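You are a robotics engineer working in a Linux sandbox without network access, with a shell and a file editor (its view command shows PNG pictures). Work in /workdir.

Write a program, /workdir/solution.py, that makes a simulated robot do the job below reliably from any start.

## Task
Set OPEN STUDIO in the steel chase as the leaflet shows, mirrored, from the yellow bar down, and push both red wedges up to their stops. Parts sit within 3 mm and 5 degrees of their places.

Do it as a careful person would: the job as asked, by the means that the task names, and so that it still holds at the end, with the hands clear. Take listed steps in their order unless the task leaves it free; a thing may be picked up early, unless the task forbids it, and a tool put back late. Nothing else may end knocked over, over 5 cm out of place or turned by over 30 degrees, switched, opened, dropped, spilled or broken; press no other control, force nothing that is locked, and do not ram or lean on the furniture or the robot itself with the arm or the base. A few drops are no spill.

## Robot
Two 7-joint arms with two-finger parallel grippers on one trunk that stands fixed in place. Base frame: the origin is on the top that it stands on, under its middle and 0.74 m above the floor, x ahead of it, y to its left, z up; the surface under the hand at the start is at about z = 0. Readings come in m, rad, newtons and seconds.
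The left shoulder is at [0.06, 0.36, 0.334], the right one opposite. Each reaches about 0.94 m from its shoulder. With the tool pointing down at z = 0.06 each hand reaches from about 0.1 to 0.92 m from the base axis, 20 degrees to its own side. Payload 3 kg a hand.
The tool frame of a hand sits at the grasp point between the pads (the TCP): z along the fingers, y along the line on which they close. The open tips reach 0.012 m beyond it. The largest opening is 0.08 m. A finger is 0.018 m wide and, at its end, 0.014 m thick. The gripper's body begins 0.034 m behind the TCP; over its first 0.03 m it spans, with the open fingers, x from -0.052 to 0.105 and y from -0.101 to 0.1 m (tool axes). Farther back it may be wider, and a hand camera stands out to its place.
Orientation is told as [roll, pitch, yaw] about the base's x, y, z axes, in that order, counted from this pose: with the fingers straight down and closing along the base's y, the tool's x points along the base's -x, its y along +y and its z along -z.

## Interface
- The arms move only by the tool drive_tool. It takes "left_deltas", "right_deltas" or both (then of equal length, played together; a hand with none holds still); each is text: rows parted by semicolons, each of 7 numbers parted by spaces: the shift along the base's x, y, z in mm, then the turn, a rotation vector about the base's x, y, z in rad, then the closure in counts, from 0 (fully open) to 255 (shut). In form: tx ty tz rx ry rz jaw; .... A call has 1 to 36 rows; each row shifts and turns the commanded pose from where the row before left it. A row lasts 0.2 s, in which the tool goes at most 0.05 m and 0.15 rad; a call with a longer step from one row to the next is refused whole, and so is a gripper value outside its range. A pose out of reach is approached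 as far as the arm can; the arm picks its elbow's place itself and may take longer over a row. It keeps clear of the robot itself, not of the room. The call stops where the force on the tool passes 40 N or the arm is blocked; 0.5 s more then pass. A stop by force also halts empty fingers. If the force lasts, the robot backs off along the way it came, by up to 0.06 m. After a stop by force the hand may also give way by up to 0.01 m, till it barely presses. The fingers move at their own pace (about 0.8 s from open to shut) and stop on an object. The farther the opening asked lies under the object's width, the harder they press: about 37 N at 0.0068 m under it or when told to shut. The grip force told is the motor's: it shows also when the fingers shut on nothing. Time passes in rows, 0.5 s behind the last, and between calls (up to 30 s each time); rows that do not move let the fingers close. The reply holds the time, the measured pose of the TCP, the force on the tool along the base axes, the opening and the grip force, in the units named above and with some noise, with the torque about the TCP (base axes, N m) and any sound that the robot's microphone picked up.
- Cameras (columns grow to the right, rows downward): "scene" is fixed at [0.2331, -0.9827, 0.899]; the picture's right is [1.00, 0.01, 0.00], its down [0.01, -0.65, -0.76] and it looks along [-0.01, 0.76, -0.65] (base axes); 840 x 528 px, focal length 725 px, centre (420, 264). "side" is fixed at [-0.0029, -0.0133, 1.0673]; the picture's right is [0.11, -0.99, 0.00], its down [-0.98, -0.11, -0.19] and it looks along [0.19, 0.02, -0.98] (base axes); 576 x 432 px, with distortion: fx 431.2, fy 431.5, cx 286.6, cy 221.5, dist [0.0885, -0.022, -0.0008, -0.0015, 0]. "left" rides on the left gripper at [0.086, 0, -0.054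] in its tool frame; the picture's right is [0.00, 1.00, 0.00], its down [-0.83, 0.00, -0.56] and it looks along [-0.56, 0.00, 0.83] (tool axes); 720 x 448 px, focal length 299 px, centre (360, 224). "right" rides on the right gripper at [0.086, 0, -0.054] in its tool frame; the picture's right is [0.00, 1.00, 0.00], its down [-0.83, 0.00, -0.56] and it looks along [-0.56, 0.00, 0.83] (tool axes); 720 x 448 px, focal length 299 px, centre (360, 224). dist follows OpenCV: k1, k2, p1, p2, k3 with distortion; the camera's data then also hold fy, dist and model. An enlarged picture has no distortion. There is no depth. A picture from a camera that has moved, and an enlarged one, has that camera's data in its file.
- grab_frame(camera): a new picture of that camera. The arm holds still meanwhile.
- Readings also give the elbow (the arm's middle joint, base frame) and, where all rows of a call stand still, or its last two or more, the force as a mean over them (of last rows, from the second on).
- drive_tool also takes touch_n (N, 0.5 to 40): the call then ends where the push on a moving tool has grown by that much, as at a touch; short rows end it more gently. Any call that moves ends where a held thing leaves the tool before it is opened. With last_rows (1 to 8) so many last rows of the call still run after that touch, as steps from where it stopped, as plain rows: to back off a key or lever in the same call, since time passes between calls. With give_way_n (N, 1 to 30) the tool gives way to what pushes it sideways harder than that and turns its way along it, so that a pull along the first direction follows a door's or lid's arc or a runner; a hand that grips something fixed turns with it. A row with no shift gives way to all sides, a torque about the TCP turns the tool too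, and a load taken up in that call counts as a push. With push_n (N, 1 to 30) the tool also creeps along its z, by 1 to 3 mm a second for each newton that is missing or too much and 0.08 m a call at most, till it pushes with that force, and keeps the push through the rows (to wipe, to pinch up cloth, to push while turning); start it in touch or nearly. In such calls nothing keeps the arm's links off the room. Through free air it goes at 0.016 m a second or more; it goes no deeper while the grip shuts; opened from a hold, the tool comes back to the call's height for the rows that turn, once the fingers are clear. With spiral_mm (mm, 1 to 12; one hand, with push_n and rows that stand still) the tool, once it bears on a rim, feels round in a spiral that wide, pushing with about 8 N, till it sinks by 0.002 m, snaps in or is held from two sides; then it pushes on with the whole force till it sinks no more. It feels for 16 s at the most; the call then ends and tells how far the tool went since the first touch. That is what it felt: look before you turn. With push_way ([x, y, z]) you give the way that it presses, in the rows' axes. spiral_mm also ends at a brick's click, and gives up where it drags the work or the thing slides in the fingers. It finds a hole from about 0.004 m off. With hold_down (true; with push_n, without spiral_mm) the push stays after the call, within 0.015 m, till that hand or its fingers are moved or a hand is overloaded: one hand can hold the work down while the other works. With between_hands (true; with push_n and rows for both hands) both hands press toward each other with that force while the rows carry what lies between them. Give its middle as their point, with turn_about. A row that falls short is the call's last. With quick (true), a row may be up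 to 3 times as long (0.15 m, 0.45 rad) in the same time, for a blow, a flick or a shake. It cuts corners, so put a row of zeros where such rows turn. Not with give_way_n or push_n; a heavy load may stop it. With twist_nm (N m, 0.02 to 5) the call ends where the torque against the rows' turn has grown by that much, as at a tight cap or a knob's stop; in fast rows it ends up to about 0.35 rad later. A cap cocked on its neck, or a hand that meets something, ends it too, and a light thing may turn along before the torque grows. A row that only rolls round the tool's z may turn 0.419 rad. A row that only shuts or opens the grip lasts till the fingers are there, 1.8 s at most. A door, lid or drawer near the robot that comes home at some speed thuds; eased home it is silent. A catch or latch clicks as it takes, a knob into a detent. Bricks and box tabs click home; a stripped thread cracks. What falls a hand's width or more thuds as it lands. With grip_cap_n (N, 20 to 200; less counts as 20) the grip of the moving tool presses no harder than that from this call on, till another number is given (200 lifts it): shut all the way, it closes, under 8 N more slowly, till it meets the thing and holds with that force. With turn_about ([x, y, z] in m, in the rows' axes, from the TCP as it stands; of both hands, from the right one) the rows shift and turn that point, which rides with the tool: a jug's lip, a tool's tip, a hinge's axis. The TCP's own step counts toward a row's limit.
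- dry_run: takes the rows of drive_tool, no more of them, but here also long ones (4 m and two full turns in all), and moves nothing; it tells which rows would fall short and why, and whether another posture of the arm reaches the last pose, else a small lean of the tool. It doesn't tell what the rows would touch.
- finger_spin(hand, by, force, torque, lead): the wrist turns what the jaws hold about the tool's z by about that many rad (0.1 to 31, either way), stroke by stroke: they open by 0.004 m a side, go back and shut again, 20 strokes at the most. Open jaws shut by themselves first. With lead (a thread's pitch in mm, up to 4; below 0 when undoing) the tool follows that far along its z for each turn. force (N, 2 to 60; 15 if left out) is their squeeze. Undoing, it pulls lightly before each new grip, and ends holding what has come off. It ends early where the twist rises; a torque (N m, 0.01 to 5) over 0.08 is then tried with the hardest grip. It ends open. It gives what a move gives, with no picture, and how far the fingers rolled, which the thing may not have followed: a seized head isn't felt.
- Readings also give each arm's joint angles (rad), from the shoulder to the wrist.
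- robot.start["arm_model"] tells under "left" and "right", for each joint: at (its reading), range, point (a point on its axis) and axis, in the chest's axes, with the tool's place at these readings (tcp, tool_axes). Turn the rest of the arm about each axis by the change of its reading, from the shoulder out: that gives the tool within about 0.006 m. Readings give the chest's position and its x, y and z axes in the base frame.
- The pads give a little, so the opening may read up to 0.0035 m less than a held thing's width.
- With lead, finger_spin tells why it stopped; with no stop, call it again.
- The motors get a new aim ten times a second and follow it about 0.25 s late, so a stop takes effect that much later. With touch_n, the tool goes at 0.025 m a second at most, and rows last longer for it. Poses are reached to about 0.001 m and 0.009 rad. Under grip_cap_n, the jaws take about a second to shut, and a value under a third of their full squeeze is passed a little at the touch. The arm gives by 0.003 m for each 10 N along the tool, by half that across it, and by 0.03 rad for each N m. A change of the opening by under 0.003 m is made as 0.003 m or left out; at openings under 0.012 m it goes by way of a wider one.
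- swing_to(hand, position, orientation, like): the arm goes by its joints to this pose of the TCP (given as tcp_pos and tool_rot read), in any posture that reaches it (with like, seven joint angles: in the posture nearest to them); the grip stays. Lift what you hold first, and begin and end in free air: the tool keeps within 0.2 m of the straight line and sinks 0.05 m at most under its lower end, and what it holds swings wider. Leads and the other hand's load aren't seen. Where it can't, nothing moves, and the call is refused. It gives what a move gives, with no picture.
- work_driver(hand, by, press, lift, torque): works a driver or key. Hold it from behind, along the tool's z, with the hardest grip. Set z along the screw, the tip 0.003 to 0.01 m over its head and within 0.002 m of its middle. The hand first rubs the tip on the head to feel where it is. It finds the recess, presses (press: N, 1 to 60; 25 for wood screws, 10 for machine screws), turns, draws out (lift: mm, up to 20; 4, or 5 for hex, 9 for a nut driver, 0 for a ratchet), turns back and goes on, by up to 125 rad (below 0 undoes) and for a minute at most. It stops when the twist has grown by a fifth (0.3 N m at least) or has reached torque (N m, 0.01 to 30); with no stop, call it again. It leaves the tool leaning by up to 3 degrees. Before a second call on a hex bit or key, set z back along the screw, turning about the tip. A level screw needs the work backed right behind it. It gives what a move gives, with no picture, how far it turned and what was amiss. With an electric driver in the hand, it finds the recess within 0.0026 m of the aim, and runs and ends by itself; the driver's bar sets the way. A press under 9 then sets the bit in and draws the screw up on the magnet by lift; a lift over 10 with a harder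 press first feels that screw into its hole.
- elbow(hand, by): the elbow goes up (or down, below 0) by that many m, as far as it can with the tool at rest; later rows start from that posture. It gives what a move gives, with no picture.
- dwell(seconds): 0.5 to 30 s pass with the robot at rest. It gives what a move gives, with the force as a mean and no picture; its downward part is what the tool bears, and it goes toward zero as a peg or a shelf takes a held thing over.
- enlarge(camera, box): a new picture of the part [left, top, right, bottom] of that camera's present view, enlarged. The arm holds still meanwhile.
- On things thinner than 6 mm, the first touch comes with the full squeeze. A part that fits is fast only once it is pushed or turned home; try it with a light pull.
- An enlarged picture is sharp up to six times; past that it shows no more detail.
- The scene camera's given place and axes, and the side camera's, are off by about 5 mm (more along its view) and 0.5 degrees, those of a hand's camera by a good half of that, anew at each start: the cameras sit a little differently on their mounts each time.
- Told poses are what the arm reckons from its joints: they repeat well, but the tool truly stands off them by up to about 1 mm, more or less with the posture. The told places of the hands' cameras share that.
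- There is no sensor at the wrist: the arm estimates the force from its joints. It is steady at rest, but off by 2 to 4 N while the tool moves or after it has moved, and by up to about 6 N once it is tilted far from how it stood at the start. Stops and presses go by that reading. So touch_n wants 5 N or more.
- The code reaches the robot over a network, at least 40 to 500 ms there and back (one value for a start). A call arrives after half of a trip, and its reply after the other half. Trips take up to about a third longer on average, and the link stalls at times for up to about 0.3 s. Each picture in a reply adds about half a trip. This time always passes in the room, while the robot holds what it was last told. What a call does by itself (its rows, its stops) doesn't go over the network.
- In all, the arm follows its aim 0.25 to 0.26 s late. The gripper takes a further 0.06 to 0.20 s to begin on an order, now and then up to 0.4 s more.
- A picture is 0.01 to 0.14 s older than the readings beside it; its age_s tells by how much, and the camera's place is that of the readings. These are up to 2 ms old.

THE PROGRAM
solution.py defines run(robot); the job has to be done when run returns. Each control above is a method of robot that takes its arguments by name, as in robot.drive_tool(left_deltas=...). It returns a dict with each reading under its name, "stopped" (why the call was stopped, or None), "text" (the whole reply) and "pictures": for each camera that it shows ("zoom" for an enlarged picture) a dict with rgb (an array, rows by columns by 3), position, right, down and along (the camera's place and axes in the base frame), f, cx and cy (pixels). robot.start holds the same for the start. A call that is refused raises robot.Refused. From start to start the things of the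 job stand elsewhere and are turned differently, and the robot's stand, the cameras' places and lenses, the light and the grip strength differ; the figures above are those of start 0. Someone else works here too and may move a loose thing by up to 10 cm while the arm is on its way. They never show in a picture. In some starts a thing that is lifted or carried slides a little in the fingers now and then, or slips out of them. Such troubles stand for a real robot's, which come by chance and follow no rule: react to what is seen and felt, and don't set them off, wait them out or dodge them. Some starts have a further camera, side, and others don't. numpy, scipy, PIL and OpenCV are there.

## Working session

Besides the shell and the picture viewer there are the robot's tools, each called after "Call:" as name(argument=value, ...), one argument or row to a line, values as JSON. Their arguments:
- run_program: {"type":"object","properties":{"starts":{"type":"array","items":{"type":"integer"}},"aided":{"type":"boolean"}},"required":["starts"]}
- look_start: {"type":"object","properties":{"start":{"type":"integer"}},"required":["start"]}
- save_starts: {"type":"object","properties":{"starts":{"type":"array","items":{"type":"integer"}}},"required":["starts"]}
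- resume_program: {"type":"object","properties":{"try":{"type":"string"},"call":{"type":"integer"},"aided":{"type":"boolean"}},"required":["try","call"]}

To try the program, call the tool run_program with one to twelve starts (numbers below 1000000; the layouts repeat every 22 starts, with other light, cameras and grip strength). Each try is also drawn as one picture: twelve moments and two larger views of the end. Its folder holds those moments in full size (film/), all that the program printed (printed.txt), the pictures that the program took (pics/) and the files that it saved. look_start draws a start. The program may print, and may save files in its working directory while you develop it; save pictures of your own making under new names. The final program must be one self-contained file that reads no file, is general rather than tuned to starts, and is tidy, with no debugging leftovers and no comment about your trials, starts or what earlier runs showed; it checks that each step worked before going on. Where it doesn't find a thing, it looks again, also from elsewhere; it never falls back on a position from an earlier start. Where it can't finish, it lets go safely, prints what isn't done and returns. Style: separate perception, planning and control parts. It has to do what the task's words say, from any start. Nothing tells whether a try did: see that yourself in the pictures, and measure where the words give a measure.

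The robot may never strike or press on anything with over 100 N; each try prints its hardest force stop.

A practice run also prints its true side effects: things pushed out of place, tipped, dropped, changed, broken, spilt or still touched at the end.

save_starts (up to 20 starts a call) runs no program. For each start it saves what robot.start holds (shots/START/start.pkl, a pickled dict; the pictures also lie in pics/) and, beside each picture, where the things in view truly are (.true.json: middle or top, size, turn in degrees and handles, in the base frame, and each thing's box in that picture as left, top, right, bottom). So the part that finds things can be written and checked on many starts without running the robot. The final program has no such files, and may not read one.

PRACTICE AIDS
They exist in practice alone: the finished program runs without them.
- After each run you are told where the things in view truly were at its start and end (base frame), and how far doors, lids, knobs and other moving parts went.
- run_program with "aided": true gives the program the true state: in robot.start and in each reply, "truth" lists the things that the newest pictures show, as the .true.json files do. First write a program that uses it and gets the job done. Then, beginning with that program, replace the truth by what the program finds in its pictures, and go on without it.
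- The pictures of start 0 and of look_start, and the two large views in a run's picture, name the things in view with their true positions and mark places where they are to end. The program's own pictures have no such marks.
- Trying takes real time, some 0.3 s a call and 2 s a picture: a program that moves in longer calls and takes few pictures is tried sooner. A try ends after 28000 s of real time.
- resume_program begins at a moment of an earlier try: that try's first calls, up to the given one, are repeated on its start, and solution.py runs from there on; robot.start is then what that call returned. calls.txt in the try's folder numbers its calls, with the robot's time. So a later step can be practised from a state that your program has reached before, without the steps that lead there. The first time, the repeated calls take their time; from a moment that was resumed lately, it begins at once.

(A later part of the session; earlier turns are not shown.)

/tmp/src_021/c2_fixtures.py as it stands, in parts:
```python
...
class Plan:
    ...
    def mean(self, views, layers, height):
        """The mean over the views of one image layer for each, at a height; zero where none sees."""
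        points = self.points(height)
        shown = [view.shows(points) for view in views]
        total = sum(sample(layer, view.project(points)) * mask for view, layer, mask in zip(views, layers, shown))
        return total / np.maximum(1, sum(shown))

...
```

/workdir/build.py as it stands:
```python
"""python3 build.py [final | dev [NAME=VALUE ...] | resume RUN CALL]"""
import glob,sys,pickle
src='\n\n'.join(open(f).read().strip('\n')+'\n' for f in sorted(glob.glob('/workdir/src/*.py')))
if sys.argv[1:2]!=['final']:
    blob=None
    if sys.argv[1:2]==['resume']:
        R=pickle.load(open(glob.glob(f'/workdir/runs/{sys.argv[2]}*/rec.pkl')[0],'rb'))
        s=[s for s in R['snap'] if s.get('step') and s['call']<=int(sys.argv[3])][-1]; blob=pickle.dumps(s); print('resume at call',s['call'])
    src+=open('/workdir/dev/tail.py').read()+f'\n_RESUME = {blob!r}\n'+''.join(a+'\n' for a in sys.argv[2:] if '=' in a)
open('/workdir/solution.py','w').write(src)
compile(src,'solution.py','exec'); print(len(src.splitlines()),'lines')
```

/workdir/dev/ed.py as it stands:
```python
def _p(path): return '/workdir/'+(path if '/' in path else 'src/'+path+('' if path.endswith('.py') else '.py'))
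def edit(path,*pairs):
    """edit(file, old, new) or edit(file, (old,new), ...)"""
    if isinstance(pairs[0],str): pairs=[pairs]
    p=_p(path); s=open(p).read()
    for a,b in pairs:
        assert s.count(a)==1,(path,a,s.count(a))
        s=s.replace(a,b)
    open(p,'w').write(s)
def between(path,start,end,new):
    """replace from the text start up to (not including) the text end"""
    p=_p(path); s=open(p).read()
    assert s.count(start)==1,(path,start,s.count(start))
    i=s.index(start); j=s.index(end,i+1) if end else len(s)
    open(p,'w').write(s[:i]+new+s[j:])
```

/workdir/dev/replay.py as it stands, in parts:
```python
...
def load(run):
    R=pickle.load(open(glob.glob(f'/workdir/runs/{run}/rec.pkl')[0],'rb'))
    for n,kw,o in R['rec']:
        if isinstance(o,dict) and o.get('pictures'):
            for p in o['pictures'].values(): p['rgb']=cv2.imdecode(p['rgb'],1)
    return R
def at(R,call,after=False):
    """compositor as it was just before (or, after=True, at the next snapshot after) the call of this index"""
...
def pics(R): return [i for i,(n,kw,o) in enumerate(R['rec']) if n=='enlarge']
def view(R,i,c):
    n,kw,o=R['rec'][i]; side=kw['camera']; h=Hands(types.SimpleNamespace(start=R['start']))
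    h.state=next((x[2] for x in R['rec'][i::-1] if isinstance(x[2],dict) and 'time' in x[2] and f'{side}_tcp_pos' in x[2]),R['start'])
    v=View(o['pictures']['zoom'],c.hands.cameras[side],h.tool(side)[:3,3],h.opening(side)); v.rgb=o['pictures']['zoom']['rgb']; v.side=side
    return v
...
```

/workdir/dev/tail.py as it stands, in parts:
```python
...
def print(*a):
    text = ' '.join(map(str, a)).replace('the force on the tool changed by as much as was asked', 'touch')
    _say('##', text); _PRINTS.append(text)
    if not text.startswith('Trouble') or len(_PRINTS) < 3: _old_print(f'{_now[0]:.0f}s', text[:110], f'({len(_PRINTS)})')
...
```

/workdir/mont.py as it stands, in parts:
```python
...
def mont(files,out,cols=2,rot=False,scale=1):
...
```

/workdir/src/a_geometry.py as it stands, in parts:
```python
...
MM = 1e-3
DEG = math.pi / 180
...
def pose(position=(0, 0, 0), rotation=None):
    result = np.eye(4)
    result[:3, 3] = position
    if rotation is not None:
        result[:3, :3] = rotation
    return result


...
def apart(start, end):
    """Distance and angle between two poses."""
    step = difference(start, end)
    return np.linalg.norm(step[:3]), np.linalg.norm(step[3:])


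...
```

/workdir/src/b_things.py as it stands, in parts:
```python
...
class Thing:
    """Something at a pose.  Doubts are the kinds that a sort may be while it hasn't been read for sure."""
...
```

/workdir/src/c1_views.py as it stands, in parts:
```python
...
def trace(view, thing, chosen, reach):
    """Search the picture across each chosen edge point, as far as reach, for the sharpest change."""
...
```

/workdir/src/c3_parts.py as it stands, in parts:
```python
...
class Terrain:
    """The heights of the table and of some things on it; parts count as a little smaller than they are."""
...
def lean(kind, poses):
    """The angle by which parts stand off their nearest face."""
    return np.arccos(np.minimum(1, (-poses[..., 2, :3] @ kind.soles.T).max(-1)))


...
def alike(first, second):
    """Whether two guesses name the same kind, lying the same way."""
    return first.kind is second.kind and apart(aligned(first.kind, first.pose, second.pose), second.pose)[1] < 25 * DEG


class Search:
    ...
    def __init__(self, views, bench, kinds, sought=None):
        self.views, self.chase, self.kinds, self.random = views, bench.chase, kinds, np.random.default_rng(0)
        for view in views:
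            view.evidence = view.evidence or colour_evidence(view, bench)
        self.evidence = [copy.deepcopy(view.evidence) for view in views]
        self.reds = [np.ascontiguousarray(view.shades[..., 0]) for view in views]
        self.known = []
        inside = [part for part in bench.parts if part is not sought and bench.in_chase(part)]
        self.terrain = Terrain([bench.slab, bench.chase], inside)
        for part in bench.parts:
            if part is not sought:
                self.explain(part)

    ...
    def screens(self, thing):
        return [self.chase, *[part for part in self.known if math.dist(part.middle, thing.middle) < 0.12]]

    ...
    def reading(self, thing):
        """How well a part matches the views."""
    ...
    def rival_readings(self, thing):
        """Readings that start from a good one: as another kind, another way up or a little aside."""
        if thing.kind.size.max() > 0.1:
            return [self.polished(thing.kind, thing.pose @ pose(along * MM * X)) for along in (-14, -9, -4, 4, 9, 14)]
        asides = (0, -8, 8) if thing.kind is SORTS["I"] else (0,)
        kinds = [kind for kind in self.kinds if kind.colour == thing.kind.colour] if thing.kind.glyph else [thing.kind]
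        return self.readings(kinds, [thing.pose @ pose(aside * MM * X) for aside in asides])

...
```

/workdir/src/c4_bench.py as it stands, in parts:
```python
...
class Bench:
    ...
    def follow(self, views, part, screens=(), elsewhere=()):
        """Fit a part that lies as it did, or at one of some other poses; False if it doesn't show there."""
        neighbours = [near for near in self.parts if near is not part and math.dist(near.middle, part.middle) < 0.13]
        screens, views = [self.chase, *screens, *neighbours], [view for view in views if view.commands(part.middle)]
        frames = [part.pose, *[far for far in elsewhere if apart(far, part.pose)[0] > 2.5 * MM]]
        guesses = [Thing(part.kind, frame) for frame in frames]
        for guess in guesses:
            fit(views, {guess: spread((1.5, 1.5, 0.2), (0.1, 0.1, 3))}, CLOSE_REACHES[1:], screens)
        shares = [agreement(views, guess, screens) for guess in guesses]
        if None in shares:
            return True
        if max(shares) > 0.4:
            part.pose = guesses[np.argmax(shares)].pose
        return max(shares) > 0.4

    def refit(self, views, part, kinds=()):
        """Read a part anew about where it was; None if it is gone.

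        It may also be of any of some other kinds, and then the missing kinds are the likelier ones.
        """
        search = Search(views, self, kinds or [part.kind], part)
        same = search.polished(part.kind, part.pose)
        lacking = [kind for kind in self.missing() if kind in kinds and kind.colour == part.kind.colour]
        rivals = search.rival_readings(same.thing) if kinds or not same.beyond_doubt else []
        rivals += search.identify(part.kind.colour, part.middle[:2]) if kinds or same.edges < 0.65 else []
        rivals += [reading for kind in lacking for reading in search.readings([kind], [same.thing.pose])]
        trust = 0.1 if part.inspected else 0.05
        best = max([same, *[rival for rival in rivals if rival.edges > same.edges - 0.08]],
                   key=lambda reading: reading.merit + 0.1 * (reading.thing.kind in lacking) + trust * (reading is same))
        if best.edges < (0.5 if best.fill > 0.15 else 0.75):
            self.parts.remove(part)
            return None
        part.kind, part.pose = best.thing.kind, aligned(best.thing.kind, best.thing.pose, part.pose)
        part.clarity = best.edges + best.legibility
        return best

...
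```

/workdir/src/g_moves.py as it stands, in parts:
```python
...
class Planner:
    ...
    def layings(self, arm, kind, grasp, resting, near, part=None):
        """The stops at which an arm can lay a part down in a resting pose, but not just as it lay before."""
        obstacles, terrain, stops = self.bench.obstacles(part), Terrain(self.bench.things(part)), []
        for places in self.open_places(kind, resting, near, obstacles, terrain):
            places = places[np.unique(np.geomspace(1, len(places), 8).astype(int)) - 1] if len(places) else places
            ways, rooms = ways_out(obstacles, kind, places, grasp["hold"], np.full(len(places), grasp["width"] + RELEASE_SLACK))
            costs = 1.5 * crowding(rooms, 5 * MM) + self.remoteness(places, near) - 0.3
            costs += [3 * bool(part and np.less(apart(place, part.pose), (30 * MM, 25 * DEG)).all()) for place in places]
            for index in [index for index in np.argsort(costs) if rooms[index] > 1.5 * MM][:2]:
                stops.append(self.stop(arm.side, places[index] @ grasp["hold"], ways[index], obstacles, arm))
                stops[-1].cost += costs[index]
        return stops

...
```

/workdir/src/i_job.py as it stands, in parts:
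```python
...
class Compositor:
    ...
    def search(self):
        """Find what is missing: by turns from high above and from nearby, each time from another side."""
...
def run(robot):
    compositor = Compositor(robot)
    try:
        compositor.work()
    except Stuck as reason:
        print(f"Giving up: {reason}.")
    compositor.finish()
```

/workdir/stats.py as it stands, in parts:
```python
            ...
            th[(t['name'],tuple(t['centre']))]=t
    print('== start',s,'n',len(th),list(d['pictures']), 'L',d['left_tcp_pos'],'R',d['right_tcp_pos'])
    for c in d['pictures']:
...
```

```bash
cd /workdir && sed -n '1,8p;89,110p' runs/023_start110/trace.txt | cut -c1-170; cat dev/replay.py | head -40
```

```text
    30 c22  SEARCH wed wed P? E U L H D P N O O S I foo spa spa reg [-1.7 -0.1 2.0 1.2 1.6 1.7] [-3.6 0.9 -5.2 1.2 -8.0 -0.4]
    30 c22  inspect P [155 269 13] [1.0 -0.1 0.0]
    68 c27     refit T e0.80 f0.99 l0.46 lean 0 [-2.7 0.4 0.3] | true letter t [-0 1 -1] t90
    68 c27     -> T [153 270 13] [-1.0 0.1 0.0] True
    68 c27  PICK spacing block [397 -68 20] left set cost 1.1 tilt 0/0 w50 [-3.6 0.0 8.8]
    73 c30     refit spa e0.93 f0.84 l0.00 lean 0 [-0.1 0.1 -0.2] | true spacing  [-0 -0 -1] t0
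    82 c35     picked 49.0
    83 c37     in hand [-0.4 0.1 -0.1][0.0 -0.6 0.0] 0.94
   516 c318 PICK T [360 -119 23] right lay cost 1.6 tilt 50/40 w27 [0.0 -9.2 -9.9]
   522 c320    refit T e0.96 f0.99 l-0.02 lean 0 [0.2 0.3 -0.1] | true letter t [-0 -0 -1] t180
   530 c325    picked 26.2
   530 c326 REFUSED swing_to it found no way there; nothing moved
   537 c328    in hand [0.4 0.1 -0.2][0.1 -0.1 -0.1] 0.93
   545 c333    refit T e0.94 f0.96 l0.00 lean 0 [0.7 -0.2 -0.0] | true letter t [-0 -0 -1] t90
   545 c333 PICK T [342 -80 36] right lay cost 3.4 tilt 50/33 w27 [0.0 -8.9 7.7]
   554 c337    refit T e0.89 f0.92 l0.75 lean 0 [0.0 -0.2 0.0] | true letter t [-0 -0 -1] t90
   562 c342    picked 26.2
   566 c344    in hand [0.4 -0.0 -0.1][-0.0 0.2 -0.1] 0.85
   574 c349    refit T e0.87 f0.93 l0.86 lean 0 [0.6 -0.2 0.0] | true letter t [-0 -0 -1] t0
   574 c349 PICK T [341 -80 23] right set cost 1.5 tilt 0/0 w50 [-0.0 0.0 4.9]
   580 c352    refit T e0.94 f0.98 l0.91 lean 0 [0.8 0.6 0.0] | true letter t [1 0 -1] t0
   588 c357    picked 49.4
   592 c359    in hand [0.6 0.2 -0.6][0.1 0.1 -0.1] 0.80
   602 c365   push T y [-0.0 -20.8] -0.1
   618 c375      -> [-1.0 0.2] 0.1 chase [295.4 60.1 15.4]
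   618 c375 PICK U [351 197 23] right set cost 1.6 tilt 0/0 w29 [0.0 -21.4 4.9]
   622 c378    refit U e0.75 f0.98 l0.68 lean 0 [0.0 -0.3 -0.1] | true letter u [0 -0 -1] t0
   630 c383    picked 28.1
   633 c385    in hand [0.0 0.1 -0.7][-0.0 -0.3 0.3] 0.79
   639 c387    STOP drive_tool stopped in row 17 (right hand): touch of 17
import sys; sys.path.insert(0,'/workdir/dev')
from data import *
import types
KINDS={k.name:k for k in ALL_KINDS}
def load(run):
    R=pickle.load(open(glob.glob(f'/workdir/runs/{run}/rec.pkl')[0],'rb'))
    for n,kw,o in R['rec']:
        if isinstance(o,dict) and o.get('pictures'):
            for p in o['pictures'].values(): p['rgb']=cv2.imdecode(p['rgb'],1)
    return R
def at(R,call,after=False):
    """compositor as it was just before (or, after=True, at the next snapshot after) the call of this index"""
    s=[s for s in R['snap'] if s['call']>call][0] if after else ([s for s in R['snap'] if s['call']<=call] or R['snap'][:1])[-1]
    c=Compositor(types.SimpleNamespace(start=R['start'])); b=c.bench=Bench.__new__(Bench)
    b.chase,b.slab,b.leaflets=Thing(CHASE,s['chase']),Thing(SLAB,s['slab']),[Thing(LEAFLET,l) for l in s['leaflets']]
    b.parts=[Thing(KINDS[k],p,[KINDS[x] for x in d[0]],d[1]) for k,p,d in s['parts']]
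    for side,(e,g,t) in s['cams'].items(): c.hands.cameras[side]=Camera(e,g,t)
    c.load=s['load'] and Load(s['load'][0],Thing(KINDS[s['load'][1]],s['load'][2]),s['load'][3])
    c.hands.state,c.hands.jaws,c.unclear=s['state'],dict(s['jaws']),s['unclear']
    return c
def pics(R): return [i for i,(n,kw,o) in enumerate(R['rec']) if n=='enlarge']
def view(R,i,c):
    n,kw,o=R['rec'][i]; side=kw['camera']; h=Hands(types.SimpleNamespace(start=R['start']))
    h.state=next((x[2] for x in R['rec'][i::-1] if isinstance(x[2],dict) and 'time' in x[2] and f'{side}_tcp_pos' in x[2]),R['start'])
    v=View(o['pictures']['zoom'],c.hands.cameras[side],h.tool(side)[:3,3],h.opening(side)); v.rgb=o['pictures']['zoom']['rgb']; v.side=side
    return v
def overlay(R,i,k=1.0):
    c=at(R,i,True); v=view(R,i,c); T=c.bench.parts+[c.bench.chase]; c0=at(R,i)
    if c0.load: T.append(Thing(c0.load.part.kind,v.tool@(c.load or c0.load).part.pose))
    im=draw(v,T,k,screens=T); cv2.putText(im,str(i),(4,18),0,0.6,(0,0,255),2); return im
if __name__=='__main__':
    R=load(sys.argv[1]); P=pics(R)
    sel=[max(p for p in P if p<=int(a)) for a in sys.argv[2:]]
    if sel: mont([overlay(R,i,1.0 if len(sel)>1 else 2) for i in sel],'/workdir/pics/a.png',2 if len(sel)>1 else 1)
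    else: print(P)
```

```bash
cd /workdir && cat > /tmp/q.py <<'E'
import sys; sys.path.insert(0,'/workdir/dev')
from replay import *
R=load('023_start110'); P=pics(R); print([p for p in P if 20<p<30 or 208<p<226 or 288<p<312])
ims=[]
for i in (24,26,291,293,301,308):
    i=max(p for p in P if p<=i); v=view(R,i,at(R,i)); im=v.rgb[...,::-1].copy(); im=cv2.resize(im,(520,324)); cv2.putText(im,str(i),(4,18),0,0.6,(0,0,255),2); ims.append(im)
mont(ims,'/workdir/pics/a.png',3)
for i in range(213,220):
    n,kw,o=R['rec'][i]
    if n!='enlarge': print(i,n,np.round(o['right_tcp_pos'],4),np.round(o['right_tool_rot'],2),o['right_ft_force'],o['right_wrist_torque'],o['right_grip_width'],o['right_joint angles'])
print(R['rec'][217][1]); print(R['rec'][217][2]['text'][:700])
E
python3 /tmp/q.py
```

```text
[21, 24, 26, 29, 209, 212, 219, 224, 291, 293, 301, 303, 308, 311]
213 drive_tool [ 0.15 -0.21  0.08] [0.   0.7  1.23] [-3.1, 2.6, -1.4] [-0.24, -0.33, 0.3] 0.0156 [0.857, -0.038, 0.262, 2.944, -0.08, 0.932, -0.044]
214 drive_tool [ 0.15 -0.21  0.05] [0.   0.7  1.23] [-1.7, 2.5, -1.6] [-0.16, -0.26, 0.0] 0.0156 [0.942, 0.14, 0.148, 2.915, -0.148, 0.796, 0.012]
215 drive_tool [ 0.14 -0.23  0.02] [0.   0.7  1.23] [-2.3, 1.4, -2.3] [-0.29, -0.3, 0.16] 0.0156 [0.941, 0.246, 0.112, 2.946, -0.225, 0.658, 0.059]
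216 drive_tool [ 0.14 -0.23  0.02] [0.   0.7  1.23] [-2.4, 1.3, -2.3] [-0.29, -0.3, 0.17] 0.0091 [0.939, 0.246, 0.112, 2.946, -0.225, 0.658, 0.059]
217 drive_tool [ 0.15 -0.21  0.06] [-0.    0.67  1.23] [-1.9, -1.6, -2.7] [0.04, -0.19, -0.02] 0.0091 [0.93, 0.066, 0.164, 2.955, -0.136, 0.789, -0.005]
218 swing_to [ 0.22 -0.16  0.1 ] [-0.    0.58  1.56] [-0.3, 2.1, -1.7] [-0.25, -0.24, -0.08] 0.0091 [0.899, -0.054, 0.148, 2.829, -0.344, 0.911, -0.234]
{'right_deltas': '1.31495 3.18470 3.60703 -0.00182 0.00065 -0.00084 255;1.31495 3.18470 3.60703 -0.00182 0.00065 -0.00084 255;2.67839 7.57555 9.57535 0.00000 0.00000 0.00000 255;2.67839 7.57555 9.57535 0.00000 0.00000 0.00000 255;0.00000 0.00000 38.63524 0.00000 0.00000 0.00000 255'}
time: 359.1
left_tcp_pos: [0.4417, 0.5925, 0.3305]
left_tool_rot: [0.002, -0.002, -0.002]
left_ft_force: [0.5, 0.6, 1.7]
left_wrist_torque: [-0.1, -0.06, 0.03]
left_grip_width: 0.0
left_gripper_force: 33.7
left_joint angles: [-0.538, -0.3, -0.009, 2.4, -0.003, 1.038, -0.548]
left_elbow: [0.047, 0.3529, 0.6601]
right_tcp_pos: [0.1472, -0.21, 0.0553]
right_tool_rot: [-0.002, 0.667, 1.232]
right_ft_force: [-1.9, -1.6, -2.7]
right_wrist_torque: [0.04, -0.19, -0.02]
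right_grip_width: 0.0091
right_gripper_force: 43.3
right_joint angles: [0.93, 0.066, 0.164, 2.955, -0.136, 0.789, -0.005]
right_elbow: [0.11, -0.2701, 0.644]
right joints allow a turn about the tool's z of: [2.094, -3.665]
chest posit
```

View /workdir/pics/a.png

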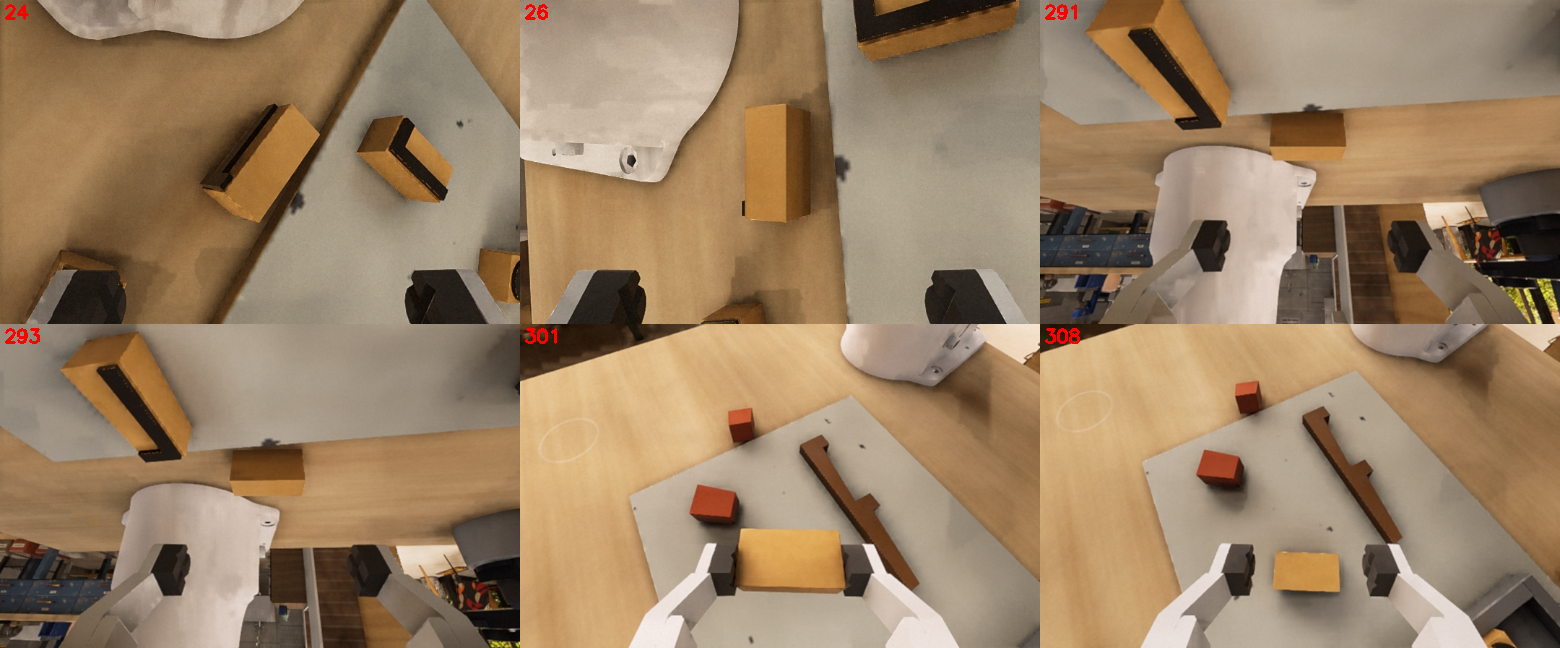

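```bash
cd /workdir && cat > dev/t_refit2.py <<'E'
"""replay every hover refit of some runs; prints those whose result is off the truth or changes the face"""
import sys; sys.path.insert(0,'/workdir/dev')
from replay import *
import re
def one(run):
    R=load(run); out=[]; lines=open(f'/workdir/runs/{run}/trace.txt').read().split('\n'); E=[]
    for a,b in zip(lines,lines[1:]):
        m=re.search(r'c(\d+)\s+PICK (.*?) \[(.*?)\]',a)
        if not m or 'refit' not in b: continue
        i=min(p for p in pics(R) if p>=int(m[1])); c=at(R,i); v=view(R,i,c)
        part=min(c.bench.parts,key=lambda p:math.dist(p.middle,np.array(m[3].split(),float)/1000)); old=Thing(part.kind,part.pose)
        r=c.bench.refit([v],part); T=R['rec'][i][2].get('truth'); T=T['things'] if isinstance(T,dict) else T
        if not r: out.append(f'{run[:3]}/{run[9:]} c{i} {old.kind.name[:3]} gone'); continue
        t=min(T,key=lambda t:math.dist(t['centre'],part.middle)); ti=math.acos(part.pose[2,2].clip(-1,1))/DEG; d=math.dist(t['centre'],part.middle)*1000; E.append((d,r.edges))
        if not alike(old,part) or d>2.5 or min(abs(ti-t['tilt']),abs(180-ti-t['tilt']))>4:
            out.append(f"{run[:3]}/{run[9:]} c{i} {part.kind.name[:3]}{'*'*part.inspected} {'' if alike(old,part) else 'CHANGED'} e{r.edges:.2f} l{r.legibility:.2f} t{ti:.0f}/{t['tilt']} lean{lean(part.kind,part.pose)/DEG:.0f} d{d:.1f}")
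    return '\n'.join(out),E
import multiprocessing as mp
A=[]
with mp.Pool(2) as p:
    for r,E in p.imap(one,sys.argv[1:]):
        A+=E
        if r: print(r,flush=True)
print(len(A),np.mean(A,0).round(3))
E
cd dev; RUNS=$(cd ../runs; ls -d 023_*); echo BEFORE; OMP_NUM_THREADS=1 python3 t_refit2.py $RUNS; cd ..; python3 - <<'E'
import sys; sys.path.insert(0,'dev')
from ed import *
edit('c3_parts',('self.views, self.chase, self.kinds, self.random = views, bench.chase, kinds, np.random.default_rng(0)',
 'self.views, self.fixtures, self.kinds, self.random = views, [bench.slab, bench.chase], kinds, np.random.default_rng(0)'),
 ('Terrain([bench.slab, bench.chase], inside)','Terrain(self.fixtures, inside)'),
 ('return [self.chase, *[part for part in self.known','return [*self.fixtures, *[part for part in self.known'))
edit('c4_bench',('screens, views = [self.chase, *screens, *neighbours], [view','screens, views = [self.slab, self.chase, *screens, *neighbours], [view'),
('''        trust = 0.1 if part.inspected else 0.05
        best = max([same, *[rival for rival in rivals if rival.edges > same.edges - 0.08]],
                   key=lambda reading: reading.merit + 0.1 * (reading.thing.kind in lacking) + trust * (reading is same))
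''','''        best = max([same, *[rival for rival in rivals if rival.edges > same.edges - 0.08]],
                   key=lambda reading: reading.merit + 0.1 * (reading.thing.kind in lacking) + 0.05 * (reading is same)
                   + trust * alike(reading.thing, part))
'''),('''        rivals = search.rival_readings(same.thing) if kinds or not same.beyond_doubt else []
''','''        trust = (0.3 if part.kind.glyph else 0.05) * part.inspected
        rivals = search.rival_readings(same.thing) if kinds or not same.beyond_doubt else []
'''),('''        It may also be of any of some other kinds, and then the missing kinds are the likelier ones.
''','''        It may also be of any of some other kinds, and then the missing kinds are the likelier ones.
        What an inspection told about the way it lies is given up only for a much better reading.
'''))
edit('g_moves','''            costs += [3 * bool(part and np.less(apart(place, part.pose), (30 * MM, 25 * DEG)).all()) for place in places]
''','''            costs += [3 * bool(part and np.less(apart(place, part.pose), (30 * MM, 25 * DEG)).all())
                      + 2 * any(apart(place, failure.tool)[0] < 70 * MM for failure in self.failures) for place in places]
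''')
E
grep -n "self.chase" src/c3_parts.py; cd dev; echo AFTER; OMP_NUM_THREADS=1 python3 t_refit2.py $RUNS
```

```text
BEFORE
023/110 c291 T* CHANGED e0.73 l0.23 t174/90 lean6 d2.4
023/110 c293 T*  e0.78 l0.22 t173/90 lean7 d2.1
023/115 c49 O gone
023/121 c460 I  e0.85 l0.91 t3/0 lean3 d4.0
214 [1.09 0.88]
AFTER
023/110 c293 T*  e0.78 l0.22 t173/90 lean7 d2.1
023/115 c49 O gone
023/121 c460 I  e0.85 l0.91 t3/0 lean3 d4.0
214 [1.09 0.88]
```

```bash
cd /workdir/dev; OMP_NUM_THREADS=1 timeout 570 python3 t_detect.py 2>&1 | cut -c1-200 | grep BAD; cd ..; python3 build.py final; sed -n '/def refit/,/return best/p' solution.py
```

```text
0 22s ?2 BAD T->P? e1.8 t90/90 dy54; BAD wedge->wedge e2.1 t21/158 dy-7
5 20s ?1 BAD wedge->wedge e2.8 t0/180 dy-7
10 22s ?2 BAD T->E? e2.3 t90/90 dy16
11 20s ?1 BAD U->H? e0.6 t90/90 dy-171
16 18s ?1 BAD U->H? e0.5 t90/90 dy-171
18 22s ?2 BAD S->U? e0.5 t90/90 dy-29; BAD T->P? e1.9 t90/90 dy-119
21 19s ?1 BAD O->N? e0.9 t90/90 dy32
2528 lines
    def refit(self, views, part, kinds=()):
        """Read a part anew about where it was; None if it is gone.

        It may also be of any of some other kinds, and then the missing kinds are the likelier ones.
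        What an inspection told about the way it lies is given up only for a much better reading.
        """
        search = Search(views, self, kinds or [part.kind], part)
        same = search.polished(part.kind, part.pose)
        lacking = [kind for kind in self.missing() if kind in kinds and kind.colour == part.kind.colour]
        trust = (0.3 if part.kind.glyph else 0.05) * part.inspected
        rivals = search.rival_readings(same.thing) if kinds or not same.beyond_doubt else []
        rivals += search.identify(part.kind.colour, part.middle[:2]) if kinds or same.edges < 0.65 else []
        rivals += [reading for kind in lacking for reading in search.readings([kind], [same.thing.pose])]
        best = max([same, *[rival for rival in rivals if rival.edges > same.edges - 0.08]],
                   key=lambda reading: reading.merit + 0.1 * (reading.thing.kind in lacking) + 0.05 * (reading is same)
                   + trust * alike(reading.thing, part))
        if best.edges < (0.5 if best.fill > 0.15 else 0.75):
            self.parts.remove(part)
            return None
        part.kind, part.pose = best.thing.kind, aligned(best.thing.kind, best.thing.pose, part.pose)
        part.clarity = best.edges + best.legibility
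        return best
```

```bash
cd /workdir/dev; OMP_NUM_THREADS=1 timeout 300 python3 t_plan0.py 0 1 7 18 2>&1 | cut -c1-200; cd ..; cp solution.py dev/final_024.py
```

```text
0 14s/3 reg:detr3.9t40/33 T:layr3.6t30/53v1 wed:layl1.7t28/40 wed:layl3.3t20/56v1v1
1 58s/17 DRAGr0.5t0[-13. -22.   0.]v1 I:detr2.9t10/10 I:layr3.2t30/53 foo:detr3.1t30/30 foo:layl4.5t50/33 foo:layl4.6t20/56v1 wed:detr2.1t20/0
7 20s/5 P:detl3.0t20/20 P:layr4.4t20/56v1v1 T:detl3.1t47/30 DRAGr2.4t45[-38. -65.   0.] I:detr2.7t10/10v1 I:layr3.6t50/33
18 38s/10 reg:detl4.8t10/3v1 reg:rell4.8t0/45   S:detr2.2t0/0 S:layr2.6t30/53 T:layl4.2t40/36 D:detr2.7t17/30 I:detl7.1t50/50 wed:detr2.5t37/0
```

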